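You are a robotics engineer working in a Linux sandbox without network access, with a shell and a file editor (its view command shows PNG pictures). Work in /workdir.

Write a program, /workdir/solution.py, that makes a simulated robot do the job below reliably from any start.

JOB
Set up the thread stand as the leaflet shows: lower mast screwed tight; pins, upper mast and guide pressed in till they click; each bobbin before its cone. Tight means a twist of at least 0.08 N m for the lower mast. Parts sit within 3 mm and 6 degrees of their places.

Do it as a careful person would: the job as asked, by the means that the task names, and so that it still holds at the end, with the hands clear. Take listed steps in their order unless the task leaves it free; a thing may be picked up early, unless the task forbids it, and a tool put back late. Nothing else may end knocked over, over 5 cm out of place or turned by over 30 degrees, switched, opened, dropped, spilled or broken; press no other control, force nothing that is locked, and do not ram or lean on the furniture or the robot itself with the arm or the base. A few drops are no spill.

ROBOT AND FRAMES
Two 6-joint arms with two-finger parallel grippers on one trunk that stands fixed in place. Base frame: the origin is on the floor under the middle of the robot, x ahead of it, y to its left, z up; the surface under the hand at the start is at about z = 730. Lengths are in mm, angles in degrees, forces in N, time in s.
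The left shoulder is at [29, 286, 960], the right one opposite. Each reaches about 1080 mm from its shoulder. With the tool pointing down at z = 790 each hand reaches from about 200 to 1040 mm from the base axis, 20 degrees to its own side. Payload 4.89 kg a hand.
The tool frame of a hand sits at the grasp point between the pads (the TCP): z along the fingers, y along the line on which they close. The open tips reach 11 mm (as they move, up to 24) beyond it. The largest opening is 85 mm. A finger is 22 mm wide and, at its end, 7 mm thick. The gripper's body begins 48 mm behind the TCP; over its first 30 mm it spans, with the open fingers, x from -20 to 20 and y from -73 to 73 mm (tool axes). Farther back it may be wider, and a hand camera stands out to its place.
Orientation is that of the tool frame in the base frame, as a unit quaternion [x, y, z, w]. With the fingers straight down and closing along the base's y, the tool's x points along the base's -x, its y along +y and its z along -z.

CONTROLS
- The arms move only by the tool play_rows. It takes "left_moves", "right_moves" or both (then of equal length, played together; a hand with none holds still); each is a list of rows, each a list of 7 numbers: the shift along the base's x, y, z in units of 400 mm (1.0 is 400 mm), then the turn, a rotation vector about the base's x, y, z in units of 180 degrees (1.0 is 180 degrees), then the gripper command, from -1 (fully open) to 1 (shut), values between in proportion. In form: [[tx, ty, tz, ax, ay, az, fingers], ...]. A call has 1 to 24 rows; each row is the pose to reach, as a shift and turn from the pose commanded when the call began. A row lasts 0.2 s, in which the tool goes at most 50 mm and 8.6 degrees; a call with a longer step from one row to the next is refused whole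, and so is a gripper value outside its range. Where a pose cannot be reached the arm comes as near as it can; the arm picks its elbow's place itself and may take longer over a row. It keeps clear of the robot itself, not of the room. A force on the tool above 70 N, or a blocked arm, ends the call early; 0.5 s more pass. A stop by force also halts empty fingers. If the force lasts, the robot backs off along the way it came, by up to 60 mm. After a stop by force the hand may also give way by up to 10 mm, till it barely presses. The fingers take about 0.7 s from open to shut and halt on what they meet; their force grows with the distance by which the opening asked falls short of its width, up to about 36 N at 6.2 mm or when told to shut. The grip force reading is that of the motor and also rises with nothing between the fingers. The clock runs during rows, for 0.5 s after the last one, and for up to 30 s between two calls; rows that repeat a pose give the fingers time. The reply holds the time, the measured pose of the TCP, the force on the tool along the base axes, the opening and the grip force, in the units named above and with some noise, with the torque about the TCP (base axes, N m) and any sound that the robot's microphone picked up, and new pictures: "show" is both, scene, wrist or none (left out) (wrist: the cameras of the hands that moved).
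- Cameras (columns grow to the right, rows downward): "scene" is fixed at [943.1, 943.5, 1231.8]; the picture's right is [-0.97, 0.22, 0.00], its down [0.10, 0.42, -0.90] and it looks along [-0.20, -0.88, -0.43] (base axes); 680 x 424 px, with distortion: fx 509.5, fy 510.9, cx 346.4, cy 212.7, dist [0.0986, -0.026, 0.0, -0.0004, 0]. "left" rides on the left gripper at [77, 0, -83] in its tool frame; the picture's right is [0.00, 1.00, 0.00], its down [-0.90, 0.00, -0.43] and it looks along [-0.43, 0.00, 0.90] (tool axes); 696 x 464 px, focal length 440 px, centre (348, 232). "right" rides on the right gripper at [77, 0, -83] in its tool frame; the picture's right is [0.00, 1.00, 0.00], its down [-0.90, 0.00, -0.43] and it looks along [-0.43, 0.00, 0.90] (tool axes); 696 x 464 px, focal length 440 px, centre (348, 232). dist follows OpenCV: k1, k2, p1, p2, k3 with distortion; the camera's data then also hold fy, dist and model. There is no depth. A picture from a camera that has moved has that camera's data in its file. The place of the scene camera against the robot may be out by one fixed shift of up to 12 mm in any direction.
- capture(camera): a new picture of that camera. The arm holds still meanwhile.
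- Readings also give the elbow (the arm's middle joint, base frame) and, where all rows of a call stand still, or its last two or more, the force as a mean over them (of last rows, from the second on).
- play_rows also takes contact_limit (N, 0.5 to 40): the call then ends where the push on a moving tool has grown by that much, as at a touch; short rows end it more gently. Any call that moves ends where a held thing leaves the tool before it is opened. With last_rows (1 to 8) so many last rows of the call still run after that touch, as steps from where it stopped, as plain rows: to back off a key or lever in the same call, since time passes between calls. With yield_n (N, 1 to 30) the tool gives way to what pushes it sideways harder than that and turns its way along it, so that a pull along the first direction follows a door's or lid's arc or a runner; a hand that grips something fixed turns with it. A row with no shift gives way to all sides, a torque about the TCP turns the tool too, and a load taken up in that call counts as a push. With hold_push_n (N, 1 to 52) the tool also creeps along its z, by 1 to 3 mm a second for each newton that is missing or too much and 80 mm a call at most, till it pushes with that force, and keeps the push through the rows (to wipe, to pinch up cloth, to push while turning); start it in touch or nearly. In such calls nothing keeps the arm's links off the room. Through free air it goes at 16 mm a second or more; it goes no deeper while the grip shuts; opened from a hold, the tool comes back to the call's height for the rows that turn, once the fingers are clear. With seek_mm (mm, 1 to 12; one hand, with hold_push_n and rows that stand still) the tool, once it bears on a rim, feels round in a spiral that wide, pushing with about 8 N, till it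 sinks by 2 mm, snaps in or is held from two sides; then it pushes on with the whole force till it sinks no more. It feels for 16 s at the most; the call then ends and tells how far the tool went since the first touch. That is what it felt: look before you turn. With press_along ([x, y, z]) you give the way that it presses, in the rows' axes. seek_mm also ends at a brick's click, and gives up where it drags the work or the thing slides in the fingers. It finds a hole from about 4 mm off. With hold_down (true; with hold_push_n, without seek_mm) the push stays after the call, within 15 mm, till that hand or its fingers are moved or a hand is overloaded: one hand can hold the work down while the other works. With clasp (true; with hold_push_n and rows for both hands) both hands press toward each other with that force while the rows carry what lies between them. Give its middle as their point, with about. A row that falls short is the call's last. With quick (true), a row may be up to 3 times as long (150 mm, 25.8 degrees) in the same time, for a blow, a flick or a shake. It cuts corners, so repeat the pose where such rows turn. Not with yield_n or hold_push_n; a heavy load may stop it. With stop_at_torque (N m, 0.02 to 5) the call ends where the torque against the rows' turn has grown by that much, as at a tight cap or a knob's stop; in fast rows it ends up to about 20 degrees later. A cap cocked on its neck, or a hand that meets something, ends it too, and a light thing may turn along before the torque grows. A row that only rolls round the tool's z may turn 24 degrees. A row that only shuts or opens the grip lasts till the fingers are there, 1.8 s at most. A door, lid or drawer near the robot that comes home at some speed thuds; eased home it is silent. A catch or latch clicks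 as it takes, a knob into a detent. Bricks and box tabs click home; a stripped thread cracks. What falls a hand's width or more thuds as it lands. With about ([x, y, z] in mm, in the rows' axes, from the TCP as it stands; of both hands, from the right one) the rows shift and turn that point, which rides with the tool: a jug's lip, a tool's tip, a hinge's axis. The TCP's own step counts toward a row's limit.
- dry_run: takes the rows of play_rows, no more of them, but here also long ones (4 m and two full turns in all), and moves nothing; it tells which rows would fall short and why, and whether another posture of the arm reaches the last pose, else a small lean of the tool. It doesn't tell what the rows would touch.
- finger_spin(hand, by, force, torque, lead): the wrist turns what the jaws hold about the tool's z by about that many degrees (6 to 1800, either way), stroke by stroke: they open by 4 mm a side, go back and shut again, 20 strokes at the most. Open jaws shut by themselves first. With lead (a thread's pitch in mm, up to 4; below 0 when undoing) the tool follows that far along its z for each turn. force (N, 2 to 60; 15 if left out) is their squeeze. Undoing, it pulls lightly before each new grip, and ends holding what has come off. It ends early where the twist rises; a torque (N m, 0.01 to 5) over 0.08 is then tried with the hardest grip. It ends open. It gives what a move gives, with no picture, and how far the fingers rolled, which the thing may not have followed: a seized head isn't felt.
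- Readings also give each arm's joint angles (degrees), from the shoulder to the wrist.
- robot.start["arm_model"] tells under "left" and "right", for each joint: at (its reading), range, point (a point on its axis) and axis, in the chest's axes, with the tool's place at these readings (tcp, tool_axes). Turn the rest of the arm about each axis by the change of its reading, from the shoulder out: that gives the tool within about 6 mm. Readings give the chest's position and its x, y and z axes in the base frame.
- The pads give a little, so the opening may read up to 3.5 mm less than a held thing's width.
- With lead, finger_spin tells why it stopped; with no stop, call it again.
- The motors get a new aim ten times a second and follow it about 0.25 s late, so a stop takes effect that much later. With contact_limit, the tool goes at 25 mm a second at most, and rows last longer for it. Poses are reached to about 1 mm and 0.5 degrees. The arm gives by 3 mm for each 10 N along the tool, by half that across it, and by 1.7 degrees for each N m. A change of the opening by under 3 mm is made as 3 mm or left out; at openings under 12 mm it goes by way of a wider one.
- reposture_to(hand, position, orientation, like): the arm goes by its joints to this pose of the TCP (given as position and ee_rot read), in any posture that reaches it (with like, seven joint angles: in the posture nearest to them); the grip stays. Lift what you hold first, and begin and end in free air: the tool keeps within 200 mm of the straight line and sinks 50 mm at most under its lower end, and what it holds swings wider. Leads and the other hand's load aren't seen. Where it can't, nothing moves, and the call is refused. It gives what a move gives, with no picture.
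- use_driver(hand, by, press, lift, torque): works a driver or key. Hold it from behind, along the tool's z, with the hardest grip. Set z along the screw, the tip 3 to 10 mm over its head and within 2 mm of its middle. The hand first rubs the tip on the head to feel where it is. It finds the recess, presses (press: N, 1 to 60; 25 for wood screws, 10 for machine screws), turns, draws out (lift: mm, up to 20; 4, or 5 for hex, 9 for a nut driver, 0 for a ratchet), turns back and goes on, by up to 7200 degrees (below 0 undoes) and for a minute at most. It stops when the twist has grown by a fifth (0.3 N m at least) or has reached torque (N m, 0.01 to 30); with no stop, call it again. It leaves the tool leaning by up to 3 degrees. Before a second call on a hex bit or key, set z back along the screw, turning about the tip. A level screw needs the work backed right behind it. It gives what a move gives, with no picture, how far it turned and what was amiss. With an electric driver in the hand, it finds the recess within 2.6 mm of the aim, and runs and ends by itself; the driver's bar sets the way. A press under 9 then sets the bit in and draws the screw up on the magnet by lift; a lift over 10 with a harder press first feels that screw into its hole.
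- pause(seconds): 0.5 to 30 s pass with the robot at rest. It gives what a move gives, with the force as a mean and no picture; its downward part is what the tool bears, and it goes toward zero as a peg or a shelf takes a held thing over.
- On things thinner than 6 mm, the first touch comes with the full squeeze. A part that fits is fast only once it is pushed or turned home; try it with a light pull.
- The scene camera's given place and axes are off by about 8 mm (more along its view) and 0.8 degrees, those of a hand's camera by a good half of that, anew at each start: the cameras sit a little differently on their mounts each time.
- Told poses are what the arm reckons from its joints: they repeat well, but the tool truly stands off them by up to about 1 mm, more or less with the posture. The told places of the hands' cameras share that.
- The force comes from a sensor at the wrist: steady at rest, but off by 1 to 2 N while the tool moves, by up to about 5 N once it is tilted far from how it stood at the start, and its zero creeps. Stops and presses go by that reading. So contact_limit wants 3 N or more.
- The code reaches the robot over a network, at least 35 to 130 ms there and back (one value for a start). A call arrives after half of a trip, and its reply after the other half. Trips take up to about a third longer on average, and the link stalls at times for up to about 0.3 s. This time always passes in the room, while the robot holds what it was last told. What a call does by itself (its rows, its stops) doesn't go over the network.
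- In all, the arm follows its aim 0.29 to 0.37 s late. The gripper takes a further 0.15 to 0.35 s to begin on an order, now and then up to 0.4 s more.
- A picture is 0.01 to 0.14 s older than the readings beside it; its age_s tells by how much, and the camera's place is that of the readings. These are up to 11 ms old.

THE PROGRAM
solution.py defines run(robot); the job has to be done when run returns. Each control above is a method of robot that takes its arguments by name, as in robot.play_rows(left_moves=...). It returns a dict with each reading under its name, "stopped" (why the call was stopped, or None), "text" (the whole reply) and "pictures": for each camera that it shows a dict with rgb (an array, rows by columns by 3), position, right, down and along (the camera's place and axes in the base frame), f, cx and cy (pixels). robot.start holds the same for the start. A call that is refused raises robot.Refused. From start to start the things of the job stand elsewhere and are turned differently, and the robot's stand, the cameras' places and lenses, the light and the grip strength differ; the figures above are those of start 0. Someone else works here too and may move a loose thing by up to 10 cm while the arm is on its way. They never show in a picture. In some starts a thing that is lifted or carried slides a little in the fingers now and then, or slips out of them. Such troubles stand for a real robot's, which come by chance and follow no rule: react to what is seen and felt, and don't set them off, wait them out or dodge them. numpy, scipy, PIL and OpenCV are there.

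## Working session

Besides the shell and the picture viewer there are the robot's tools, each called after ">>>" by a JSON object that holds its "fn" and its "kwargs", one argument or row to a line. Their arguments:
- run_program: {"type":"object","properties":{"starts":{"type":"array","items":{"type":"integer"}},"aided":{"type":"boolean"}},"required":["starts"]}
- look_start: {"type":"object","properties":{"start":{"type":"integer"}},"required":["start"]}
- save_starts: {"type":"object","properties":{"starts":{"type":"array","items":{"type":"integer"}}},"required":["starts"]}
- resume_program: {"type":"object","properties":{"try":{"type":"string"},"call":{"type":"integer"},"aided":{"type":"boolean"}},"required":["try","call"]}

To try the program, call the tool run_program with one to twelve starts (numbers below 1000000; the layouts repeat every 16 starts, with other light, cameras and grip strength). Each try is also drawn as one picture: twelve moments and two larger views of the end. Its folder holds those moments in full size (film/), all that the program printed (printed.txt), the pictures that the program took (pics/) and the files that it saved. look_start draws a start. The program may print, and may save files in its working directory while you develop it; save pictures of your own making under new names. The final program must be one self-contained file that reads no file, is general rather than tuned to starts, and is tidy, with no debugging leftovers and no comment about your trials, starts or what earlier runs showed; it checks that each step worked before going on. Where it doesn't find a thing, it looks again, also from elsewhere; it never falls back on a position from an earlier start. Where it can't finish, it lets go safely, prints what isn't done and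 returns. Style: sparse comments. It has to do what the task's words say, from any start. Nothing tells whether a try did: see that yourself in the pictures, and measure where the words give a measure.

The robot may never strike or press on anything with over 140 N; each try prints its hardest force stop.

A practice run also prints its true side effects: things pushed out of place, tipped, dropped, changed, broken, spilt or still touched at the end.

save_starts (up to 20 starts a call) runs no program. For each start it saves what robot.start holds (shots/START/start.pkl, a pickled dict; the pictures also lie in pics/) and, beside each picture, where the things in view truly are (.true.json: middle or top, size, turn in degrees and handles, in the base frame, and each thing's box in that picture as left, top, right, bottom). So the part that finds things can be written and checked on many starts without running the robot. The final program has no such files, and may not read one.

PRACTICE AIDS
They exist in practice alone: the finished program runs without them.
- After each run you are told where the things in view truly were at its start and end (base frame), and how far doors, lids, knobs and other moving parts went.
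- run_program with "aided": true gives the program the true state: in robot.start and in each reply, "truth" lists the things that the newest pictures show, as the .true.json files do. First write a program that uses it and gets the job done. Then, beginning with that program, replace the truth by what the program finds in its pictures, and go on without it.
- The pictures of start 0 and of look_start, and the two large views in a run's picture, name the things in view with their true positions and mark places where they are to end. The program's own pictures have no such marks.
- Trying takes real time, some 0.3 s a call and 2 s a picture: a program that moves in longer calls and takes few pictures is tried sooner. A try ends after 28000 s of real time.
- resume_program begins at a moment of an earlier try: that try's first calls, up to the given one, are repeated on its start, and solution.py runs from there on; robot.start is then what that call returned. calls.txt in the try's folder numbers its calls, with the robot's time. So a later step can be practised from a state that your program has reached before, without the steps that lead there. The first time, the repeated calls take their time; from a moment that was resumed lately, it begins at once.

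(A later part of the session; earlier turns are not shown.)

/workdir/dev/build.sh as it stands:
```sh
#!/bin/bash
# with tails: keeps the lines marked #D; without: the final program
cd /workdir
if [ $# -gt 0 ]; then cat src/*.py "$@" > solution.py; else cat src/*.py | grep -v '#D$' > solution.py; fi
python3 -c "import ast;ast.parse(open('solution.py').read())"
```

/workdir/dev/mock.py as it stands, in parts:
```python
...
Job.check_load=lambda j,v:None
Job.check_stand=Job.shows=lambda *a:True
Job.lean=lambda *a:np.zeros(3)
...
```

```bash
cd /workdir && export OMP_NUM_THREADS=1 && sed -i 's/^Job.check_stand=Job.shows=/Job.base_in_view=Job.check_stand=Job.shows=/' dev/mock.py && (python3 dev/mock.py 3 > /tmp/m3.txt 2>&1 & python3 dev/mock2.py 13 1 7 10 > /tmp/m13.txt 2>&1; wait; cat /tmp/m3.txt /tmp/m13.txt)
```

```text
3 t493 cpu58 l10 l30 l30 l40 l30 l30 l30 l10 l10 l10 l0 l0 l10 l20 l20 l10 l10 l0 []
13 pin [164.  71.   4.] cpu4 l75 []
13 pin [  14. -104.    4.] cpu5 l75 []
13 pin [277. -11.   4.] cpu3 l60 []
13 pin [-242.   -3.    4.] cpu17 l90 ["FAILED: it can't be put there with this grip"]
13 red cone [ 49. 158.  29.] cpu8 l75 []
13 red cone [206.  -2.  29.] cpu2 l40 []
13 red cone [-81. 167.  29.] cpu15 l75 []
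13 red cone [133. -98.  29.] cpu2 l50 []
13 cap [-102.   75.   14.] cpu31  ['FAILED: there was no way to take it']
13 cap [147. -24.  14.] cpu4 l75 []
13 cap [169. -23.  14.] cpu12 l90 l0 []
13 cap [176. -41.  14.] cpu26  ['FAILED: there was no way to take it']
```

```bash
cd /workdir && dev/build.sh dev/rec.py dev/slip.py && tail -3 solution.py
```

```text
Job.assemble=_asm2
DROPS=[(0,1,2,3),(7,8,9),(16,17)]
FAR=(20,200)
```

>>> {"fn": "run_program", "kwargs": {
  "starts": [114,115,116,117,119,120],
  "aided": true
}}

```text
start 114: the program ran to its end; ended at 1283 s after 447 calls; force stops 0; side effects: none; picture: runs/032_start114/film.png
truly, at the start (base frame, mm): stand base middle [425.0, 550.0, 754.0], turned -90.0 degrees; cone holder middle [375.0, 739.0, 759.0], turned -35.0 degrees; red thread cone middle [295.0, 570.0, 786.0], turned 152.0 degrees; spool cap middle [508.0, 352.0, 749.0], turned 105.0 degrees; red wound bobbin middle [551.0, 428.0, 745.0], turned -41.0 degrees; cone holder middle [331.0, 876.0, 759.0], turned -34.0 degrees; cream thread cone middle [444.0, 896.0, 786.0], turned -135.0 degrees; spool cap middle [662.0, 268.0, 740.0], turned 4.0 degrees; cream wound bobbin middle [555.0, 500.0, 745.0], turned -90.0 degrees; cone holder middle [296.0, 676.0, 759.0], turned 94.0 degrees; teal thread cone middle [490.0, 756.0, 786.0], turned 8.0 degrees; teal wound bobbin middle [471.0, 699.0, 745.0], turned -149.0 degrees; spool pin middle [565.0, 855.0, 802.0], turned -90.0 degrees; spool pin middle [565.0, 800.0, 802.0], turned -90.0 degrees; spool pin middle [565.0, 745.0, 802.0], turned -90.0 degrees; lower mast middle [560.0, 275.0, 789.0], turned -90.0 degrees
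truly, at the end (base frame, mm): stand base middle [425.0, 550.0, 754.0], turned -90.0 degrees; cone holder middle [375.0, 739.0, 759.0], turned -35.0 degrees; red thread cone middle [295.0, 570.0, 786.0], turned 152.0 degrees; spool cap middle [508.0, 352.0, 749.0], turned 105.0 degrees; red wound bobbin middle [551.0, 428.0, 745.0], turned -41.0 degrees; cone holder middle [331.0, 876.0, 759.0], turned -34.0 degrees; cream thread cone middle [444.0, 896.0, 786.0], turned -135.0 degrees; spool cap middle [662.0, 268.0, 740.0], turned 4.0 degrees; cream wound bobbin middle [555.0, 500.0, 745.0], turned -90.0 degrees; cone holder middle [296.0, 676.0, 759.0], turned 94.0 degrees; teal thread cone middle [490.0, 756.0, 786.0], turned 8.0 degrees; spool cap middle [273.0, 371.0, 745.0], turned -75.0 degrees; teal wound bobbin middle [471.0, 699.0, 745.0], turned -149.0 degrees; spool pin middle [425.0, 550.0, 806.0], turned -117.0 degrees; spool pin middle [425.0, 631.0, 806.0], turned -91.0 degrees; spool pin middle [589.0, 708.0, 802.0], turned -93.0 degrees
ing pin 0.61 new 0.28 [-321.  162.    2.] 91
   lying pin 0.62 new 0.28 [-318.  162.    1.] 91
 [v113 c273] [v114 c275] [v115 c277] [v116 c279] [v117 c281] [v118 c283] [v119 c285] [v120 c287]   lying pin 0.72 new 0.20 [-299.  162.    0.] 90
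   lying pin 0.71 new 0.19 [-300.  162.    0.] 90
 [v121 c289] [v122 c291] [v123 c293] [v124 c295] [v125 c297] [v126 c299] [v127 c301] [v128 c303]  spot pin 0.56 [-304.  117.   70.] 0
   TRUTH teal thread cone [-73.9 -98.7 -15.8] 0
plan pin left cost 0 tilt 0 tip 102.0 [v129 c305] close 0.61 [ 0.1  0.1 -0. ] 0.0 grip 0.0/8.0 26N
pin: the fingers didn't close on it
 [v130 c312] [v131 c314] [v132 c316]   lying pin 0.68 new 0.00 [-266. -156.    5.] 90
   lying pin 0.71 new 0.00 [-424.   39.    0.] 91
 [v133 c319] [v134 c321] [v135 c323] [v136 c325] [v137 c327] [v138 c329] [v139 c331] [v140 c333] [v141 c335] [v142 c338] [v143 c340] [v144 c342] [v145 c344] [v146 c346]   lying pin 0.62 new 0.33 [-327.  162.   -0.] 90
   lying pin 0.61 new 0.30 [-321.  162.   -1.] 90
 [v147 c348] [v148 c350] [v149 c352] [v150 c354] [v151 c356] [v152 c358] [v153 c360] [v154 c362]   lying pin 0.57 new 0.32 [ 86. -96.  18.] 90
   lying pin 0.65 new 0.25 [-175.  162.   -0.] 90
 [v155 c364] [v156 c366] [v157 c368] [v158 c370] [v159 c372] [v160 c374] [v161 c376] [v162 c378]   lying pin 0.56 new 0.32 [ 38. -96.  18.] 90
   lying pin 0.71 new 0.26 [ 444. -163.    1.] 90
pin: it is nowhere in sight
 [v163 c380] [v164 c382] [v165 c384]   lying pin 0.72 new 0.00 [-275. -158.    0.] 90
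   lying pin 0.67 new 0.00 [-149. -159.   -0.] 90
 [v166 c386] [v167 c388] [v168 c390] [v169 c392] [v170 c394] [v171 c396] [v172 c398] [v173 c400] [v174 c402] [v175 c405] [v176 c407] [v177 c409] [v178 c411] [v179 c413]   lying pin 0.71 new 0.22 [-300.  162.    0.] 90
   lying pin 0.72 new 0.19 [-300.  163.   -1.] 90
 [v180 c415] [v181 c417] [v182 c419] [v183 c421] [v184 c423] [v185 c425] [v186 c427] [v187 c429]   lying pin 0.69 new 0.22 [-300.  162.    0.] 90
   lying pin 0.70 new 0.20 [-300.  162.   -0.] 90
 [v188 c431] [v189 c433] [v190 c435] [v191 c437] [v192 c439] [v193 c441] [v194 c443] [v195 c445]   lying pin 0.70 new 0.20 [-425.   39.   -1.] 91
   lying pin 0.55 new 0.19 [101. 172.  -4.] 89
pin: it is nowhere in sight
SKIP the pin could not be fitted
Stopped: the pin could not be fitted. Not done: pin, cone holder, cone holder, cone holder, red cone, cream cone, teal cone, cap, cap, cap, red bobbin, cream bobbin, teal bobbin, upper mast, guide
real 1725 s, cpu 587 s

start 115: the program ran to its end; ended at 1190 s after 494 calls; force stops 0; side effects: none; picture: runs/032_start115/film.png
truly, at the start (base frame, mm): stand base middle [747.0, 93.0, 754.0], turned -134.0 degrees; cone holder middle [856.0, 241.0, 759.0], turned -134.0 degrees; red thread cone middle [540.0, -291.0, 786.0], turned -169.0 degrees; spool cap middle [679.0, -140.0, 749.0], turned 174.0 degrees; red wound bobbin middle [978.0, 171.0, 745.0], turned 49.0 degrees; cone holder middle [665.0, 227.0, 756.0], turned -69.0 degrees; cream thread cone middle [953.0, 392.0, 786.0], turned 167.0 degrees; spool cap middle [650.0, -265.0, 749.0], turned -173.0 degrees; cream wound bobbin middle [745.0, -74.0, 745.0], turned -129.0 degrees; cone holder middle [881.0, 310.0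, 759.0], turned -143.0 degrees; teal thread cone middle [940.0, 206.0, 786.0], turned -134.0 degrees; spool cap middle [576.0, 93.0, 749.0], turned -53.0 degrees; teal wound bobbin middle [848.0, 10.0, 745.0], turned -134.0 degrees; spool pin middle [1060.0, 215.0, 802.0], turned -134.0 degrees; spool pin middle [1022.0, 176.0, 802.0], turned -134.0 degrees; spool pin middle [984.0, 136.0, 802.0], turned -134.0 degrees
truly, at the end (base frame, mm): stand base middle [747.0, 93.0, 754.0], turned -134.0 degrees; cone holder middle [747.0, 92.0, 775.0], turned -73.0 degrees; red thread cone middle [804.0, 150.0, 806.0], turned -71.0 degrees; spool cap middle [747.0, 92.0, 864.0], turned -170.0 degrees; red wound bobbin middle [765.0, 186.0, 761.0], turned 49.0 degrees; cone holder middle [692.0, 36.0, 775.0], turned 7.0 degrees; cream thread cone middle [747.0, 93.0, 806.0], turned 153.0 degrees; spool cap middle [692.0, 35.0, 864.0], turned -158.0 degrees; cream wound bobbin middle [710.0, 129.0, 761.0], turned -143.0 degrees; cone holder middle [803.0, 150.0, 775.0], turned -158.0 degrees; teal thread cone middle [691.0, 35.0, 806.0], turned -149.0 degrees; spool cap middle [803.0, 151.0, 864.0], turned -37.0 degrees; teal wound bobbin middle [655.0, 71.0, 761.0], turned -148.0 degrees; lower mast middle [786.0, 55.0, 805.0], turned -151.0 degrees; upper mast middle [786.0, 55.0, 893.0], turned -103.0 degrees; thread guide middle [766.0, 74.0, 948.0], turned -133.0 degrees
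 -0. ] -1.5 SLID  stand 0.96/0.28 [ 0.1 -0.4 -0.1]  lean 0.75 [ 0.2 -0.1 -0. ]  sunk 7.9 [-0.1 -0.6]  left 0.6 [-0.2, -0.4, 1.7] [v119 c379] seat 0.84 [ 0.1  0.3 -0. ]  OK t 940
plan cap left cost 0 tilt 10 tip 6.1 [v120 c381] close 0.86 [ 0.8  0.1 -0.1] 0.0 grip 16.7/16.8 41N
 [v121 c386] [v122 c388] hand 0.82 0.82 [-0.1  0.7  0.2] -0.1   stand 0.87/0.16 [ 0.1  0.3 -0. ]  lean 0.80 [-0.4  1.9 -0. ]  sunk 7.5 [ 0.6 -0.6]  left 0.2 [0.2, -0.5, 2.0] [v123 c395] seat 0.82 [-0.2  0.5  0. ]  OK t 969
plan red bobbin left cost 0 tilt 20 tip 5.5 [v124 c397] close 0.86 [ 0.2  1.  -0.1] 0.0 grip 20.0/19.5 41N
 [v125 c402] [v126 c404] hand 0.75 0.75 [0.2 0.7 0.1] -0.3   stand 0.85/0.22 [0.3 0.  0. ]  sunk 8.1 [-0.3  0.2]  left 0.3 [0.2, -0.5, 1.2] [v127 c410] seat 0.81 [ 0.3 -0.1  0.1]  OK t 998
plan cream bobbin left cost 0 tilt 20 tip 5.5 [v128 c412] close 0.82 [-0.2  0.9  0.1] 0.0 grip 20.5/19.5 42N
 [v129 c417] [v130 c419] hand 0.79 0.79 [ 0.1  0.7 -0. ] -0.2   stand 0.65/0.36 [0.1 0.3 0. ]  sunk 1.3 [-0.2  0.2]  sunk 7.8 [-0.1  0.8]  left 0.2 [-0.5, -0.9, 0.7] [v131 c427] seat 0.74 [-0.2 -0.5  0.1]  OK t 1034
plan teal bobbin left cost 0 tilt 10 tip 4.5 [v132 c429] close 0.88 [-0.4  0.6 -0.1] 0.0 grip 20.5/19.5 41N
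 [v133 c434] [v134 c436] hand 0.75 0.75 [ 0.   0.7 -0.2] -0.0   stand 0.94/0.39 [-0.4  0.1  0.1]  sunk 7.4 [-0.1  0.1]  left 0.3 [-0.6, -0.1, 1.2] [v135 c442] seat 0.85 [0.1 0.1 0.1]  OK t 1067
plan upper mast left cost 0 tilt 10 tip 80.2 [v136 c444] close 0.85 [ 0.5  0.1 -0.2] 0.1 grip 10.0/10.0 41N
 [v137 c449] [v138 c451] hand 0.75 0.75 [0.1 0.7 0.2] -0.1   stand 0.88/0.23 [-0.5 -0.2  0. ]  sunk 7.2 [0.3 0.1]  left 11.8 [-0.2, -0.8, 0.6]  push left -0.9 True [-0.5, -0.5, 21.3] [v139 c458] seat 0.71 [-1.   0.1  0. ]  OK t 1100
plan guide left cost 0 tilt 0 tip 5.5 [v140 c461] close 0.71 [ 0.1  0.8 -0. ] 0.0 grip 15.7/16.0 40N
 [v141 c466] DROP guide [306. -99. 159.]
guide: dropped on purpose
 [v142 c472] [v143 c474] [v144 c476]  spot guide 0.78 [ 295. -104.    6.] 0
   TRUTH teal wound bobbin [164.7 167.6  13.9] 0
plan guide left cost 0 tilt 0 tip 5.5 [v145 c478] close 0.77 [-0.4  0.6 -0. ] 0.0 grip 15.7/16.0 41N
 [v146 c483] [v147 c486] hand 0.71 0.71 [0.1 0.7 0.2] 0.0   stand 0.97/0.29 [ 0.6 -0.4 -0.1]  lean 0.81 [-0.4  1.1  0. ]  sunk 7.9 [ 0.3 -0.1]  left 4.1 [0.2, -0.2, 0.3] [v148 c489] hand 0.69 0.69 [-0.  0. -0.] -0.1   square -0.2  push left -1.1 True [-3.5, 1.3, 3.9] [v149 c493] seat 0.74 [-0.  -1.1 -0.1]  OK t 1183
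real 1731 s, cpu 277 s

start 116: the program ran to its end; ended at 870 s after 387 calls; force stops 0; side effects: none; picture: runs/032_start116/film.png
truly, at the start (base frame, mm): stand base middle [375.0, 600.0, 754.0], turned -90.0 degrees; cone holder middle [350.0, 782.0, 759.0], turned -90.0 degrees; red thread cone middle [655.0, 318.0, 777.0], turned -55.0 degrees; spool cap middle [261.0, 694.0, 749.0], turned 151.0 degrees; red wound bobbin middle [544.0, 519.0, 745.0], turned -162.0 degrees; cone holder middle [285.0, 932.0, 759.0], turned -19.0 degrees; cream thread cone middle [407.0, 936.0, 786.0], turned 161.0 degrees; spool cap middle [572.0, 259.0, 746.0], turned 104.0 degrees; cream wound bobbin middle [477.0, 473.0, 745.0], turned -133.0 degrees; cone holder middle [261.0, 838.0, 759.0], turned 48.0 degrees; teal thread cone middle [456.0, 799.0, 786.0], turned -93.0 degrees; spool cap middle [210.0, 537.0, 740.0], turned 75.0 degrees; teal wound bobbin middle [505.0, 610.0, 745.0], turned -90.0 degrees; spool pin middle [515.0, 905.0, 802.0], turned -90.0 degrees; spool pin middle [515.0, 850.0, 802.0], turned -90.0 degrees; spool pin middle [515.0, 795.0, 802.0], turned -90.0 degrees
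truly, at the end (base frame, mm): stand base middle [370.0, 600.0, 754.0], turned -89.0 degrees; cone holder middle [348.0, 782.0, 759.0], turned -90.0 degrees; red thread cone middle [655.0, 318.0, 777.0], turned -55.0 degrees; spool cap middle [259.0, 694.0, 749.0], turned 151.0 degrees; red wound bobbin middle [543.0, 519.0, 745.0], turned -162.0 degrees; cone holder middle [283.0, 932.0, 759.0], turned -19.0 degrees; cream thread cone middle [405.0, 936.0, 786.0], turned 161.0 degrees; spool cap middle [572.0, 259.0, 746.0], turned 105.0 degrees; cream wound bobbin middle [476.0, 473.0, 745.0], turned -133.0 degrees; cone holder middle [259.0, 838.0, 759.0], turned 48.0 degrees; teal thread cone middle [454.0, 799.0, 786.0], turned -93.0 degrees; spool cap middle [210.0, 537.0, 740.0], turned 75.0 degrees; teal wound bobbin middle [503.0, 610.0, 745.0], turned -90.0 degrees; spool pin middle [514.0, 795.0, 802.0], turned -79.0 degrees; spool pin middle [513.0, 850.0, 802.0], turned -90.0 degrees; spool pin middle [365.0, 681.0, 807.0], turned 146.0 degrees
[v87 c218] [v88 c220] hand 0.79 0.79 [-0.1  0.1 -0.1] -0.0   stand 0.93/0.56 [ 0.3  0.8 -0.2]  sunk -6.2 [1.9 0.9]  sunk -6.2 [1.7 1.4]  sunk -6.1 [0.7 0.3]  sunk -5.8 [-1.1 -0.5]  sunk -5.9 [-0.8  2.6]  sunk -5.8 [-0.8 -1.2]  sunk -6.1 [1.5 0.9]  sunk -6.0 [-1.2  1.2]  sunk -6.1 [ 1.1 -1.3]  sunk -6.3 [0.4 2.4]  sunk -5.7 [-1.4 -1.1]  sunk -6.1 [ 1.1 -0.5]  sunk -6.0 [-0.3  3.1]  sunk -6.0 [-0.4 -2.8]  sunk -6.2 [1.4 1.5]  sunk -5.7 [-2.2  1. ]pin: it doesn't go in
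 [v89 c255] hand 0.42 0.70 [-0.1 -0.   0.5] -6.1 SLID [v90 c257] hand 0.80 0.80 [ 0.   0.1 -0. ] 0.1   sunk 8.4 [-0.  -0.3]  left -0.3 [0.3, 1.2, 0.6]plan pin left cost 0 tilt 0 tip 102.0 [v91 c264] close 0.83 [-0.3  0.   0.3] 0.3 grip 7.9/8.0 27N
 [v92 c269] [v93 c271] hand 0.77 0.77 [0.  0.2 0. ] -0.0   stand 0.94/0.56 [-0.5 -0.  -0. ]  sunk -7.2 [1.9 0.6]  sunk -7.0 [1.5 0.5]  sunk -6.9 [ 0.7 -0.1]  sunk -7.2 [1.3 0.3]  sunk -7.0 [0.4 2.3]  sunk -7.3 [ 1.  -1.6]  sunk -7.3 [2.2 1.6]  sunk -7.1 [-0.3  0.8]  sunk -7.0 [ 0.7 -1.6]  sunk -7.0 [1.6 2.6]  sunk -7.1 [-0.  -0.3]  sunk -7.2 [ 1. -1.]  sunk -6.9 [0.6 3.3]  sunk -7.2 [ 0.3 -2.9]  sunk -7.0 [1.7 1.2]  sunk -7.1 [-0.9  0.7]pin: it doesn't go in
 [v94 c306] hand 0.79 0.79 [0.5 0.1 0.4] 0.0   stand 0.95/0.59 [-1.8 -0.4  0. ]  sunk -6.6 [2.3 0.9]  sunk -6.6 [ 1.7 -0. ]  sunk -6.4 [0.2 0.7]  sunk -6.8 [ 1.4 -1.4]  sunk -6.6 [1.1 3.1]  sunk -6.7 [ 0.6 -1.8]  sunk -6.5 [1.1 1.4]  sunk -6.6 [0.3 1.6]  sunk -6.7 [ 0.5 -2.3]  sunk -6.7 [1.8 2.7]  sunk -6.5 [-0.2 -0.4]  sunk -6.7 [ 1.6 -1.4]  sunk -6.5 [0.9 2.7]  sunk -6.5 [-0.1 -2.4]  sunk -6.8 [2.2 2.2]  sunk -6.5 [-0.8  0.6]pin: it doesn't go in
 [v95 c341] hand 0.63 0.81 [ 0.4 -0.   1.2] -0.1 SLID  stand 0.94/0.59 [-1.8  0.2 -0. ]  sunk -5.5 [3.2 0.7]  sunk -5.4 [1.4 1. ]  sunk -5.2 [0.6 0.2]  sunk -5.5 [ 2.  -0.8]  sunk -5.3 [0.8 2.3]  sunk -5.3 [ 0.1 -1.9]  sunk -5.4 [2. 1.]  sunk -5.2 [-0.   1.5]  sunk -5.4 [ 1.1 -2. ]  sunk -5.6 [1.6 3.6]  sunk -5.5 [-0.1 -0.5]  sunk -5.7 [ 2.4 -1.1]  sunk -5.4 [0.3 3.4]  sunk -5.6 [ 0.6 -3. ]  sunk -5.5 [2.2 2.8]  sunk -5.5 [-0.4  0.1]pin: it doesn't go in
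SKIP the pin could not be fitted
Stopped: the pin could not be fitted. Not done: pin, pin, pin, cone holder, cone holder, cone holder, red cone, cream cone, teal cone, cap, cap, cap, red bobbin, cream bobbin, teal bobbin, upper mast, guide
 [v96 c376] hand 0.61 0.78 [-0.4 -0.   2.7] 0.2 SLID  sunk 0.7 [-0.6  0.3]  sunk -0.0 [0.2 0.7]  sunk 7.4 [-1.1 -0.2]  left 0.3 [0.1, 0.5, 0.7]real 1582 s, cpu 257 s

start 117: the program ran to its end; ended at 563 s after 191 calls; force stops 0; side effects: none; picture: runs/032_start117/film.png
truly, at the start (base frame, mm): stand base middle [760.0, 88.0, 754.0], turned -135.0 degrees; cone holder middle [876.0, 224.0, 759.0], turned 65.0 degrees; red thread cone middle [567.0, 89.0, 786.0], turned -135.0 degrees; spool cap middle [650.0, -128.0, 749.0], turned -62.0 degrees; red wound bobbin middle [902.0, 46.0, 745.0], turned -135.0 degrees; cone holder middle [919.0, 382.0, 759.0], turned -134.0 degrees; cream thread cone middle [1048.0, 335.0, 786.0], turned -140.0 degrees; spool cap middle [707.0, 244.0, 746.0], turned -32.0 degrees; cream wound bobbin middle [769.0, -84.0, 745.0], turned 161.0 degrees; cone holder middle [814.0, 358.0, 756.0], turned 10.0 degrees; teal thread cone middle [955.0, 198.0, 786.0], turned -135.0 degrees; spool cap middle [722.0, -122.0, 749.0], turned 166.0 degrees; teal wound bobbin middle [859.0, 3.0, 745.0], turned -135.0 degrees; spool pin middle [1075.0, 205.0, 802.0], turned -135.0 degrees; spool pin middle [1036.0, 166.0, 802.0], turned -135.0 degrees; spool pin middle [997.0, 127.0, 802.0], turned -135.0 degrees
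truly, at the end (base frame, mm): stand base middle [760.0, 88.0, 754.0], turned -135.0 degrees; cone holder middle [876.0, 224.0, 759.0], turned 65.0 degrees; red thread cone middle [567.0, 89.0, 786.0], turned -135.0 degrees; spool cap middle [650.0, -128.0, 749.0], turned -62.0 degrees; red wound bobbin middle [902.0, 46.0, 745.0], turned -135.0 degrees; cone holder middle [919.0, 382.0, 759.0], turned -134.0 degrees; cream thread cone middle [1048.0, 335.0, 786.0], turned -140.0 degrees; spool cap middle [706.0, 245.0, 746.0], turned -32.0 degrees; cream wound bobbin middle [769.0, -84.0, 745.0], turned 161.0 degrees; cone holder middle [814.0, 358.0, 756.0], turned 10.0 degrees; teal thread cone middle [955.0, 198.0, 786.0], turned -135.0 degrees; spool cap middle [722.0, -122.0, 749.0], turned 166.0 degrees; teal wound bobbin middle [859.0, 3.0, 745.0], turned -135.0 degrees; spool pin middle [919.0, 219.0, 743.0], turned 176.0 degrees; spool pin middle [760.0, 88.0, 806.0], turned -150.0 degrees; spool pin middle [817.0, 144.0, 806.0], turned -135.0 degrees
]  sunk 9.1 [-0.  -0.1]  left 4.4 [0.6, -0.4, 0.8] [v17 c45] close 0.88 [ 0.6 -0.5 -0.8] 0.3 grip 13.9/14.0 29N
  spin 930.0 None [799.2  50.2 848. ]
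  spin 47.0 the twist at the wrist rose to the torque asked for [801.1  51.1 847.6]
 [v18 c54] seat 0.84 [0.1 0.2 0.1]  OK t 193
plan pin left cost 0 tilt 30 tip 103.3 [v19 c56] close 0.89 [-0.2 -0.  -0.2] 0.0 grip 8.1/8.0 29N
 [v20 c61] [v21 c63] hand 0.89 0.89 [-0.1 -0.1 -0. ] -0.1   stand 0.98/0.35 [ 0.6 -0.7  0.1]  sunk 5.6 [0.4 0.3]  left 6.4 [1.2, -0.7, -1.3]  push left 0.3 True [-0.4, -0.5, 19.2] [v22 c70] seat 0.75 [-0.4  0.8  0.1]  OK t 222
plan pin left cost 0 tilt 40 tip 104.3 [v23 c72] close 0.91 [-0.2 -0.1  0.1] 0.0 grip 8.1/8.0 29N
 [v24 c77] [v25 c79] hand 0.86 0.86 [-0.3 -0.2 -0.3] 0.0   stand 0.99/0.52 [-0.6  0.1  0.1]  sunk 5.7 [ 0.4 -0.4]  left 6.3 [0.5, -0.1, 4.3]  push left -0.1 True [-0.3, 0.5, 22.7] [v26 c86] seat 0.81 [ 0.1 -1.  -0. ]  OK t 250
plan pin left cost 0 tilt 50 tip 105.6 [v27 c88] close 0.86 [-0.5 -0.2  0. ] 0.0 grip 8.1/8.0 28N
 [v28 c93] DROP pin [-155.   48.  150.]
  !! 95 heard: thud
pin: dropped on purpose
 [v29 c99] [v30 c101] [v31 c103]   lying pin 0.65 new 0.00 [-252.  -46.    1.] 88
   lying pin 0.65 new 0.00 [ -78. -168.    3.] 92
 [v32 c107] [v33 c109] [v34 c111] [v35 c113] [v36 c115] [v37 c117] [v38 c119] [v39 c121] [v40 c123] [v41 c125] [v42 c127] [v43 c129] [v44 c131] [v45 c133]   lying pin 0.69 new 0.64 [-155.   37.    4.] 90
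   lying pin 0.69 new 0.64 [-155.   37.    4.] 90
 [v46 c135] [v47 c137] [v48 c139] [v49 c141] [v50 c143] [v51 c145] [v52 c147] [v53 c149]   lying pin 0.67 new 0.64 [-155.   37.    4.] 90
   lying pin 0.67 new 0.64 [-155.   37.    4.] 90
 [v54 c151] [v55 c153] [v56 c155] [v57 c157] [v58 c159] [v59 c161] [v60 c163] [v61 c165]  spot pin 0.63 [-198.    0.    4.] 90
   lying pin 0.67 new 0.62 [-251.  -45.    3.] 90
   lying pin 0.67 new 0.62 [-156.   37.    3.] 90
   TRUTH spool pin [-1.1 -0.4  0.7] 90
pin: there was no way to take it
 [v62 c167] [v63 c169] [v64 c171]pin: there was no way to take it
 [v65 c173] [v66 c175] [v67 c177]pin: there was no way to take it
 [v68 c179] [v69 c181] [v70 c183]pin: there was no way to take it
 [v71 c185] [v72 c187] [v73 c189]pin: there was no way to take it
SKIP the pin could not be fitted
Stopped: the pin could not be fitted. Not done: pin, cone holder, cone holder, cone holder, red cone, cream cone, teal cone, cap, cap, cap, red bobbin, cream bobbin, teal bobbin, upper mast, guide
real 844 s, cpu 198 s

start 119: the program ran to its end; ended at 1429 s after 554 calls; force stops 0; side effects: none; picture: runs/032_start119/film.png
truly, at the start (base frame, mm): stand base middle [425.0, 550.0, 754.0], turned -90.0 degrees; cone holder middle [388.0, 745.0, 759.0], turned -104.0 degrees; red thread cone middle [342.0, 263.0, 786.0], turned -125.0 degrees; spool cap middle [505.0, 352.0, 749.0], turned -62.0 degrees; red wound bobbin middle [581.0, 457.0, 745.0], turned 137.0 degrees; cone holder middle [595.0, 950.0, 759.0], turned 15.0 degrees; cream thread cone middle [305.0, 720.0, 786.0], turned 164.0 degrees; spool cap middle [294.0, 351.0, 749.0], turned 65.0 degrees; cream wound bobbin middle [555.0, 500.0, 745.0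], turned -90.0 degrees; cone holder middle [680.0, 818.0, 750.0], turned -117.0 degrees; teal thread cone middle [485.0, 765.0, 786.0], turned -90.0 degrees; spool cap middle [570.0, 163.0, 749.0], turned -62.0 degrees; teal wound bobbin middle [555.0, 560.0, 745.0], turned -90.0 degrees; spool pin middle [565.0, 855.0, 802.0], turned -90.0 degrees; spool pin middle [565.0, 800.0, 802.0], turned -90.0 degrees; spool pin middle [565.0, 745.0, 802.0], turned -90.0 degrees
truly, at the end (base frame, mm): stand base middle [425.0, 549.0, 754.0], turned -90.0 degrees; cone holder middle [425.0, 469.0, 775.0], turned -135.0 degrees; red thread cone middle [425.0, 629.0, 806.0], turned -65.0 degrees; spool cap middle [425.0, 629.0, 864.0], turned -18.0 degrees; red wound bobbin middle [374.0, 630.0, 761.0], turned -161.0 degrees; cone holder middle [425.0, 630.0, 775.0], turned 16.0 degrees; cream thread cone middle [425.0, 550.0, 806.0], turned -170.0 degrees; spool cap middle [424.0, 470.0, 864.0], turned 66.0 degrees; cream wound bobbin middle [373.0, 549.0, 761.0], turned -46.0 degrees; cone holder middle [425.0, 550.0, 775.0], turned -112.0 degrees; teal thread cone middle [425.0, 468.0, 806.0], turned -38.0 degrees; spool cap middle [425.0, 549.0, 864.0], turned -3.0 degrees; teal wound bobbin middle [372.0, 470.0, 761.0], turned 119.0 degrees; lower mast middle [479.0, 549.0, 805.0], turned -58.0 degrees; upper mast middle [479.0, 549.0, 893.0], turned -45.0 degrees; thread guide middle [452.0, 549.0, 948.0], turned -90.0 degrees
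nd 0.76 0.76 [-0.2 -0.  -0.2] -0.2   stand 0.97/0.35 [ 0.2  0.3 -0. ]  lean 0.94 [ 0.3  2.5 -0. ]  sunk 7.8 [-0.1  0.7]  left 0.6 [-0.8, 0.2, 0.0] [v140 c436] seat 0.86 [-0.  -0.5  0. ]  OK t 1174
plan cap left cost 0 tilt 10 tip 6.1 [v141 c439] close 0.88 [ 0.2  0.  -0.1] 0.0 grip 16.8/16.8 43N
 [v142 c444] [v143 c446] hand 0.79 0.79 [-0.2 -0.1 -0.2] -0.2   stand 0.98/0.34 [-0.3  0.1 -0.1]  lean 0.91 [-0.4  0.4  0. ]  sunk 7.6 [-0.1  0.3]  left 1.3 [-0.5, -0.5, 0.7] [v144 c452] seat 0.85 [-1.1 -0.5  0.1]  OK t 1207
plan red bobbin left cost 0 tilt 10 tip 4.5 [v145 c455] close 0.92 [0.3 0.1 0.2] 0.0 grip 19.9/19.5 42N
 [v146 c460] [v147 c463] hand 0.89 0.89 [-0.1 -0.1 -0.5] -0.2   stand 0.95/0.36 [ 0.2 -0.5  0.1]  sunk 8.1 [0.1 0.5]  left -0.0 [-0.8, -0.2, 0.1] [v148 c469] seat 0.95 [-1. -0.  0.]  OK t 1246
plan cream bobbin left cost 0 tilt 10 tip 4.5 [v149 c471] close 0.62 [-0.1  0.4  0.1] 0.0 grip 19.7/19.5 43N
 [v150 c476] [v151 c478] hand 0.87 0.87 [-0.2 -0.1 -0.5] -0.2   stand 0.97/0.43 [-0.1 -0.   0.2]  sunk 7.9 [-0.4  0.1]  left 0.3 [-0.9, 0.4, 0.7] [v152 c484] seat 0.91 [-0.5 -0.2  0.1]  OK t 1280
plan teal bobbin left cost 0 tilt 0 tip 2.5 [v153 c486] close 0.95 [-0.3 -0.  -0.1] 0.0 grip 20.4/19.5 43N
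 [v154 c491] [v155 c494] hand 0.91 0.91 [ 0.1 -0.1 -0.2] -0.1   stand 0.99/0.20 [ 0.6  0.6 -0. ]  sunk 8.2 [-0.1  0.1]  left 0.8 [-0.2, -0.4, 0.3] [v156 c500] seat 0.91 [ 0.1 -0.4  0. ]  OK t 1320
plan upper mast left cost 0 tilt 0 tip 80.0 [v157 c503] close 0.86 [-0.2 -0.4  0.1] 0.0 grip 10.1/10.0 42N
 [v158 c508] [v159 c510] hand 0.78 0.78 [ 0.3 -0.1  0. ] 0.0   stand 0.98/0.31 [-0.9 -0.7 -0.1]  sunk 7.6 [0.2 0.5]  left 11.4 [-0.6, -0.2, -0.5]  push left -0.4 True [-0.9, 0.2, 1.3] [v160 c516] seat 0.85 [-1.7 -0.5 -0.1]  OK t 1355
plan guide left cost 0 tilt 0 tip 5.5 [v161 c520] close 0.78 [ 0.3 -0.3  0.3] 0.0 grip 15.6/16.0 43N
 [v162 c525] DROP guide [314. -29.  68.]
guide: dropped on purpose
 [v163 c531] [v164 c533] [v165 c535]  spot guide 0.82 [327.  -8.   5.] 0
   TRUTH cone holder [  7.9 226.5  27.7] 0
plan guide left cost 0 tilt 0 tip 5.5 [v166 c537] close 0.83 [ 0.2 -0.5  0.4] 0.0 grip 15.6/16.0 42N
 [v167 c542] [v168 c544] hand 0.83 0.83 [-0.  -0.   0.1] -0.3   stand 0.94/0.29 [ 0.1  0.1 -0.1]  lean 0.83 [-0.2  1.8 -0. ]  sunk 7.9 [-0.1 -0. ]  left 4.0 [-1.5, 3.0, -0.6] [v169 c548] hand 0.82 0.82 [-0. -0.  0.] -0.0   square 0.0  push left -1.2 True [-2.5, -0.6, 0.8] [v170 c552] seat 0.81 [-1.7 -0.1 -0.3]  OK t 1420
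real 2037 s, cpu 369 s

start 120: the program ran to its end; ended at 1323 s after 468 calls; force stops 0; side effects: none; picture: runs/032_start120/film.png
truly, at the start (base frame, mm): stand base middle [725.0, 53.0, 754.0], turned -135.0 degrees; cone holder middle [836.0, 199.0, 759.0], turned -135.0 degrees; red thread cone middle [682.0, -204.0, 786.0], turned -43.0 degrees; spool cap middle [498.0, -258.0, 749.0], turned 134.0 degrees; red wound bobbin middle [753.0, -138.0, 745.0], turned -179.0 degrees; cone holder middle [973.0, 225.0, 759.0], turned 108.0 degrees; cream thread cone middle [1040.0, 277.0, 786.0], turned -9.0 degrees; spool cap middle [680.0, 162.0, 749.0], turned 24.0 degrees; cream wound bobbin middle [731.0, -93.0, 745.0], turned -64.0 degrees; cone holder middle [770.0, 315.0, 756.0], turned 156.0 degrees; teal thread cone middle [908.0, 133.0, 786.0], turned 60.0 degrees; spool cap middle [437.0, -168.0, 749.0], turned -169.0 degrees; teal wound bobbin middle [824.0, -32.0, 745.0], turned -135.0 degrees; spool pin middle [1039.0, 169.0, 802.0], turned -135.0 degrees; spool pin middle [1001.0, 131.0, 802.0], turned -135.0 degrees; spool pin middle [962.0, 92.0, 802.0], turned -135.0 degrees
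truly, at the end (base frame, mm): stand base middle [725.0, 53.0, 754.0], turned -135.0 degrees; cone holder middle [836.0, 199.0, 759.0], turned -135.0 degrees; red thread cone middle [682.0, -205.0, 786.0], turned -43.0 degrees; spool cap middle [498.0, -258.0, 749.0], turned 134.0 degrees; red wound bobbin middle [753.0, -138.0, 745.0], turned -179.0 degrees; cone holder middle [972.0, 225.0, 759.0], turned 108.0 degrees; cream thread cone middle [1040.0, 277.0, 786.0], turned -9.0 degrees; spool cap middle [680.0, 162.0, 749.0], turned 24.0 degrees; cream wound bobbin middle [731.0, -94.0, 745.0], turned -64.0 degrees; cone holder middle [770.0, 315.0, 756.0], turned 156.0 degrees; teal thread cone middle [908.0, 133.0, 786.0], turned 60.0 degrees; spool cap middle [437.0, -168.0, 749.0], turned -169.0 degrees; teal wound bobbin middle [824.0, -32.0, 745.0], turned -135.0 degrees; spool pin middle [1002.0, 225.0, 743.0], turned 176.0 degrees; spool pin middle [725.0, 52.0, 806.0], turned -150.0 degrees; spool pin middle [782.0, 109.0, 806.0], turned -135.0 degrees
  lying pin 0.56 new 0.62 [-314.   89.    0.] 89
 [v122 c304] [v123 c306] [v124 c308] [v125 c310] [v126 c312] [v127 c314] [v128 c316] [v129 c318]  spot pin 0.62 [-369.   46.    7.] 91
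   lying pin 0.63 new 0.59 [-316.   92.    7.] 91
   TRUTH spool pin [-2.8  0.1 -2.6] 90
plan pin left cost 0 tilt 90 tip 22.0 [v130 c320] close 0.64 [-4.8 -1.  -2.1] 0.7 grip 0.0/8.0 24N
pin: the fingers didn't close on it
 [v131 c328] [v132 c330] [v133 c332]   lying pin 0.73 new 0.00 [-164.  -78.    7.] 92
   lying pin 0.77 new 0.00 [-164.   27.    7.] 91
 [v134 c335] [v135 c337] [v136 c339] [v137 c341] [v138 c343] [v139 c345] [v140 c347] [v141 c349] [v142 c351] [v143 c353] [v144 c355] [v145 c357] [v146 c359] [v147 c361]   lying pin 0.58 new 0.60 [-312.   88.    3.] 90
   lying pin 0.58 new 0.60 [-312.   88.    3.] 90
 [v148 c363] [v149 c365] [v150 c367] [v151 c369] [v152 c371] [v153 c373] [v154 c375] [v155 c377]   lying pin 0.66 new 0.72 [-407.    5.    6.] 90
   lying pin 0.56 new 0.60 [-312.   88.    5.] 91
 [v156 c379] [v157 c381] [v158 c383] [v159 c385] [v160 c387] [v161 c389] [v162 c391] [v163 c393]  spot pin 0.56 [-239.  114.   70.] 0
   lying pin 0.62 new 0.69 [-313.   88.    5.] 91
   lying pin 0.58 new 0.63 [-311.   86.   12.] 94
   TRUTH teal thread cone [-54.3  41.4 -16. ] 0
plan pin left cost 0 tilt 30 tip 103.3 [v164 c395] close 0.56 [ 0.1 -0.1 -0.2] 0.0 grip 0.0/8.0 22N
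pin: the fingers didn't close on it
 [v165 c402] [v166 c404] [v167 c406]   lying pin 0.66 new 0.00 [-162.   27.    0.] 89
   lying pin 0.62 new 0.00 [-164.  -77.    3.] 91
 [v168 c409] [v169 c411] [v170 c413] [v171 c415] [v172 c417] [v173 c419] [v174 c421] [v175 c423] [v176 c425] [v177 c427] [v178 c429] [v179 c431] [v180 c433] [v181 c435]   lying pin 0.55 new 0.58 [-412.   10.    5.] 90
   lying pin 0.55 new 0.58 [-412.   10.    5.] 90
 [v182 c437] [v183 c439] [v184 c441] [v185 c443] [v186 c445] [v187 c447] [v188 c449] [v189 c451]   lying pin 0.63 new 0.66 [-407.    5.    8.] 91
   lying pin 0.59 new 0.27 [-48.  45.  19.] 91
 [v190 c453] [v191 c455] [v192 c457] [v193 c459] [v194 c461] [v195 c463] [v196 c465] [v197 c467]   lying pin 0.55 new 0.64 [-410.    9.   -0.] 88
   lying pin 0.55 new 0.57 [-312.   88.    4.] 90
pin: it is nowhere in sight
SKIP the pin could not be fitted
Stopped: the pin could not be fitted. Not done: pin, cone holder, cone holder, cone holder, red cone, cream cone, teal cone, cap, cap, cap, red bobbin, cream bobbin, teal bobbin, upper mast, guide
real 1943 s, cpu 650 s
```

```bash
cd /workdir && python3 dev/sum.py runs/032_start115 runs/032_start119 | cut -c1-260 | grep -v "^  sunk\|^  left\|^  leans"; for s in 114 116; do echo == $s; grep -v lying runs/032_start$s/printed.txt | sed -E 's/( ?\[v[0-9]+ c[0-9]+\]){3,}/ .../g' | cut -c1-260 | head -40; done
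```

```text
== runs/032_start115
  close .7 .71 .73 .77 .. .82;  hand .38 .58 .68 .69 .. .76;  stand .63 .65 .76 .81 .. .9;  lean .75 .8 .8 .8 .. .81;  seat .67 .7 .7 .71 .. .75;
  tilt l10 l75 l30 l30 l40 l30 l30 l30 l10 l90 l40 l10 l10 l0 l0 l10 l20 l20 l10 l10 l0 l0  grip ['40', '41', '42'] t ['1183']
    calib left 14 0.88 [747.3  91.7 754.1] -134.03
      spot cream cone 0.69 [-359.  -88.   59.] 0
      spot cone holder 0.68 [ -40. -177.   14.] 18
      spot cream bobbin 0.68 [120.  90.   6.] 0
       lying cream bobbin 0.56 new 0.00 [-417. -148.   10.] 90
       lying cream bobbin 0.59 new 0.00 [-431.   11.    8.] 99
     .. [v21 c46]  spot red cone 0.73 [418.  94.  59.] 0
       TRUTH red thread cone [0.5 0.6 0.4] 0
     [v23 c54]DROPS {0, 17, 7}
     DROP lower mast [201.  95.  56.]
    lower mast: dropped on purpose
     .. [v26 c64]   lying lower mast 0.74 new 0.00 [191. 102.  13.] 93
       lying lower mast 0.58 new 0.00 [191. 103.  13.] 90
     .. [v40 c94]  spot lower mast 0.84 [171. 113.  12.] 93
       lying lower mast 0.77 new 0.78 [191. 102.  13.] 93
       TRUTH cream wound bobbin [-6.5 45.8 -3.6] 0
    [v43 c105] hand 0.73 0.87 [19.   0.6  6.1] -0.2 SLID
     [v71 c228] DROP red cone [256.  65. 155.]
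      !! 230 heard: thud
    red cone: dropped on purpose
      spot red cone 0.76 [215. 140.  22.] 92
       lying cap 0.62 new 0.00 [106. 181.  15.] 115
       lying cap 0.56 new 0.00 [ 273. -162.    7.] 119
       TRUTH red thread cone [0.6 1.5 1.8] 96
     .. [v96 c285]  spot cap 0.7 [206.  88.  11.] 0
       TRUTH spool cap [0.9 1.2 0.5] 0
    [v99 c295] hand 0.38 0.81 [-2.7  0.7  3.6] 0.9 SLID
    [v118 c373] hand 0.58 0.76 [-0.2  0.9 -0. ] -1.5 SLID
     [v141 c466] DROP guide [306. -99. 159.]
    guide: dropped on purpose
     .. [v144 c476]  spot guide 0.78 [ 295. -104.    6.] 0
       TRUTH teal wound bobbin [164.7 167.6  13.9] 0
    real 1731 s, cpu 277 s
== runs/032_start119
  close .6 .62 .74 .78 .. .88;  hand .6 .76 .78 .79 .. .83;  stand .77 .91 .91 .93 .. .97;  lean .83 .86 .89 .9 .. .91;  seat .75 .79 .81 .81 .. .86;
  tilt l0 l0 l0 l0 l75 l75 l30 l20 l20 l30 l10 l0 l0 l60 l0 l0 l10 l10 l10 l0 l0 l0 l0  grip ['33', '35', '42', '43', '44'] t ['1420']
    calib left 14 0.93 [424.4 550.9 754.8] -89.99
     [v15 c37]DROPS {1, 9, 17}
     [v20 c62] DROP pin [-128.   43.   52.]
    pin: dropped on purpose
     .. [v23 c72]   lying pin 0.73 new 0.00 [-215.  159.    1.] 90
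       lying pin 0.77 new 0.00 [ 39. 157.   4.] 90
     .. [v37 c102]   lying pin 0.60 new 0.59 [-129.   51.   -1.] 88
       lying pin 0.60 new 0.52 [-79. 167.  16.] 95
     .. [v45 c118]   lying pin 0.59 new 0.60 [-129.   51.   -1.] 88
       lying pin 0.58 new 0.57 [-119.   48.   18.] 96
     .. [v53 c134]  spot pin 0.62 [-100.  115.   10.] 95
       lying pin 0.57 new 0.56 [-118.   49.   19.] 97
       TRUTH spool pin [ 2.1  2.  -5.9] 90
      !! 174 stopped in row 2 (left hand): the held thing left the tool; the commanded pose is now the measured one
    pin: the left arm fell short of its pose (stopped in row 2 (left hand): the held thing left the tool; the commanded pose is now the measured one)
     .. [v65 c182]   lying pin 0.67 new 0.00 [-217.  159.    6.] 92
       lying pin 0.72 new 0.00 [ 3. 43.  5.] 91
     .. [v79 c212]   lying pin 0.67 new 0.68 [-129.   51.    2.] 89
       lying pin 0.57 new 0.56 [-120.   49.   19.] 97
     .. [v87 c228]   lying pin 0.65 new 0.68 [-129.   51.    2.] 90
       lying pin 0.59 new 0.55 [-120.   49.   19.] 97
     .. [v95 c244]  spot pin 0.61 [-105.  118.    4.] 90
       lying pin 0.64 new 0.63 [-129.   52.    1.] 89
       lying pin 0.56 new 0.53 [-119.   49.   20.] 98
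       TRUTH spool pin [ 0.4 -1.2  0.6] 90
    [v98 c255] hand 0.60 0.85 [ 4.7 -0.   0.9] 0.1 SLID
    cone holder: the fingers didn't close on it
     .. [v107 c297]  spot cone holder 0.86 [-268.  307.    8.] 0
       TRUTH cone holder [ 0.7 -1.  -0.4] 0
     [v125 c375] DROP teal cone [-114.    9.  155.]
      !! 377 heard: thud
    teal cone: dropped on purpose
     .. [v128 c385]  spot teal cone 0.82 [-165.   77.   22.] 97
       TRUTH teal thread cone [ 0.6 -0.7  0.1] 96
     [v162 c525] DROP guide [314. -29.  68.]
    guide: dropped on purpose
     .. [v165 c535]  spot guide 0.82 [327.  -8.   5.] 0
       TRUTH cone holder [  7.9 226.5  27.7] 0
    real 2037 s, cpu 369 s
== 114
calib left 14 0.94 [423.9 549.8 754.8] -89.9
mat [  0.2  25.2 -16. ]
plan lower mast left cost 0 tilt 0 tip 70.0 [v14 c32] close 0.85 [-0.3  0.5 -0. ] 0.0 grip 14.1/14.0 32N
 [v15 c37]DROPS {8, 16, 3}
 [v16 c39] hand 0.82 0.82 [-0.1  0.1 -0.2] -0.1   stand 0.98/0.65 [-0.1 -0.2 -0.1]  sunk 8.7 [0.2 0.1]  left 3.7 [0.8, -0.4, -1.7] [v17 c46] close 0.88 [ 0.4 -0.2 -0.4] 0.1 grip 14.1/14.0 32N
  spin 930.0 None [478.9 550.4 849.1]
  spin 41.0 the twist at the wrist rose to the torque asked for [478.5 549.3 849. ]
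 [v18 c55] seat 0.88 [ 0.3 -0.   0. ]  OK t 202
plan pin left cost 0 tilt 0 tip 102.0 [v19 c57] close 0.86 [ 0.  -0.3 -0.2] 0.1 grip 8.1/8.0 32N
 [v20 c62] [v21 c64] hand 0.92 0.92 [-0.2  0.1 -0.2] -0.0   stand 0.98/0.52 [ 0.2 -0.2 -0.1]  sunk 6.1 [0.2 0.4]  left 5.9 [-0.5, -0.6, 0.3]  push left -3.6 True [-2.2, 0.4, 20.1] [v22 c71] seat 0.88 [-2.5  0.7 -0.1]  OK t 234
plan pin left cost 0 tilt 0 tip 102.0 [v23 c73] close 0.90 [-0.6 -0.1 -0.1] 0.1 grip 8.1/8.0 32N
 [v24 c78] [v25 c80] hand 0.89 0.89 [-0.4  0.1 -0.5] 0.0   stand 0.96/0.55 [-0.2  0.3 -0. ]  sunk 5.8 [-0.   0.1]  left 6.2 [0.0, -0.2, 6.4]  push left -3.4 True [-0.7, -1.2, 22.1] [v26 c87] seat 0.80 [-1.4  1.1 -0. ]  OK t 265
plan pin left cost 0 tilt 0 tip 102.0 [v27 c89] close 0.91 [ 0.1 -0.5 -0.1] 0.0 grip 8.1/8.0 32N
 [v28 c94] DROP pin [-157.  138.   51.]
pin: dropped on purpose
pin: it is nowhere in sight
 ...  spot pin 0.57 [-194.  116.   71.] 0
   TRUTH spool pin [ 25.1 -36.7  -0.1] 2
plan pin left cost 0 tilt 0 tip 102.0 [v95 c235] close 0.50 [-0.2  0.3 -0.3] 0.0pin: it is not where it was
 ...  spot pin 0.56 [-304.  117.   70.] 0
   TRUTH teal thread cone [-73.9 -98.7 -15.8] 0
plan pin left cost 0 tilt 0 tip 102.0 [v129 c305] close 0.61 [ 0.1  0.1 -0. ] 0.0 grip 0.0/8.0 26N
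pin: the fingers didn't close on it
pin: it is nowhere in sight
pin: it is nowhere in sight
SKIP the pin could not be fitted
Stopped: the pin could not be fitted. Not done: pin, cone holder, cone holder, cone holder, red cone, cream cone, teal cone, cap, cap, cap, red bobbin, cream bobbin, teal bobbin, upper mast, guide
real 1725 s, cpu 587 s
== 116
calib left 14 0.9 [374.2 600.1 754.4] -90.04
mat [ -1.7  26.4 -15.9]
  spot cone holder 0.71 [-236. -141.   17.] 0
 ...  spot red cone 0.91 [284. 254.  51.] 0
   TRUTH red thread cone [ 0.5  0.5 -0.4] 0
plan lower mast left cost 0 tilt 0 tip 70.0 [v22 c48] close 0.87 [ 0.2  0.4 -0.2] 0.0 grip 13.9/14.0 28N
 [v23 c53]DROPS {16, 1, 7}
 [v24 c55] hand 0.82 0.82 [0.  0.4 0.3] -0.0   stand 0.97/0.58 [-0.3 -0.  -0.2]  sunk 8.0 [-0.3  0.3]  left 4.1 [0.3, 1.3, -2.5] [v25 c62] close 0.86 [ 0.1 -0.2  0.4] 0.5 grip 13.9/14.0 28N
  spin 930.0 None [428.3 599.5 849.8]
  spin 49.0 the twist at the wrist rose to the torque asked for [428.4 600.4 849.5]
 [v26 c71] seat 0.86 [ 0.9 -0.3  0. ]  OK t 239
plan pin left cost 0 tilt 0 tip 102.0 [v27 c74] close 0.83 [-0.1  0.1 -0.2] 0.0 grip 7.9/8.0 28N
 [v28 c79] DROP pin [-79. -16.  28.]
pin: dropped on purpose
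 ...  spot pin 0.89 [-153.    7.   14.] 101
   TRUTH spool pin [ 0.5 -1.3  0.6] 100
plan pin left cost 0 tilt -75 tip 41.0 [v48 c125] close 0.86 [ 0.1 -0.4 -0.6] 0.2 grip 7.6/8.0 28N
 [v49 c131] [v50 c134] hand 0.85 0.85 [-0.1  0.8  0. ] 0.1   stand 0.63/0.86 [-0.  -0.9  0. ]  sunk 4.3 [-0.4  0.1]  left 7.7 [-0.9, 2.9, -2.8]  !! 137 stopped in row 13 (left hand): the held thing left the tool; the commanded pose is now the measured one
pin: it slipped out of the fingers
plan pin left cost 0 tilt 0 tip 102.0 [v86 c213] close 0.86 [-0.   0.4 -0.1] 0.0 grip 7.9/8.0 28N
 [v87 c218] [v88 c220] hand 0.79 0.79 [-0.1  0.1 -0.1] -0.0   stand 0.93/0.56 [ 0.3  0.8 -0.2]  sunk -6.2 [1.9 0.9]  sunk -6.2 [1.7 1.4]  sunk -6.1 [0.7 0.3]  sunk -5.8 [-1.1 -0.5]  sunk -5.9 [-0.8  2.6]  sunk -5.8 [-0.8 -1.2]  sunk -6.1 [1.5 0.9]  sunk -6.0 [
 [v89 c255] hand 0.42 0.70 [-0.1 -0.   0.5] -6.1 SLID [v90 c257] hand 0.80 0.80 [ 0.   0.1 -0. ] 0.1   sunk 8.4 [-0.  -0.3]  left -0.3 [0.3, 1.2, 0.6]plan pin left cost 0 tilt 0 tip 102.0 [v91 c264] close 0.83 [-0.3  0.   0.3] 0.3 grip 7.9/8.0 27N
 [v92 c269] [v93 c271] hand 0.77 0.77 [0.  0.2 0. ] -0.0   stand 0.94/0.56 [-0.5 -0.  -0. ]  sunk -7.2 [1.9 0.6]  sunk -7.0 [1.5 0.5]  sunk -6.9 [ 0.7 -0.1]  sunk -7.2 [1.3 0.3]  sunk -7.0 [0.4 2.3]  sunk -7.3 [ 1.  -1.6]  sunk -7.3 [2.2 1.6]  sunk -7.1 [-0.3 
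 [v94 c306] hand 0.79 0.79 [0.5 0.1 0.4] 0.0   stand 0.95/0.59 [-1.8 -0.4  0. ]  sunk -6.6 [2.3 0.9]  sunk -6.6 [ 1.7 -0. ]  sunk -6.4 [0.2 0.7]  sunk -6.8 [ 1.4 -1.4]  sunk -6.6 [1.1 3.1]  sunk -6.7 [ 0.6 -1.8]  sunk -6.5 [1.1 1.4]  sunk -6.6 [0.3 1.6]  sunk 
 [v95 c341] hand 0.63 0.81 [ 0.4 -0.   1.2] -0.1 SLID  stand 0.94/0.59 [-1.8  0.2 -0. ]  sunk -5.5 [3.2 0.7]  sunk -5.4 [1.4 1. ]  sunk -5.2 [0.6 0.2]  sunk -5.5 [ 2.  -0.8]  sunk -5.3 [0.8 2.3]  sunk -5.3 [ 0.1 -1.9]  sunk -5.4 [2. 1.]  sunk -5.2 [-0.   1.5] 
SKIP the pin could not be fitted
Stopped: the pin could not be fitted. Not done: pin, pin, pin, cone holder, cone holder, cone holder, red cone, cream cone, teal cone, cap, cap, cap, red bobbin, cream bobbin, teal bobbin, upper mast, guide
 [v96 c376] hand 0.61 0.78 [-0.4 -0.   2.7] 0.2 SLID  sunk 0.7 [-0.6  0.3]  sunk -0.0 [0.2 0.7]  sunk 7.4 [-1.1 -0.2]  left 0.3 [0.1, 0.5, 0.7]real 1582 s, cpu 257 s
```

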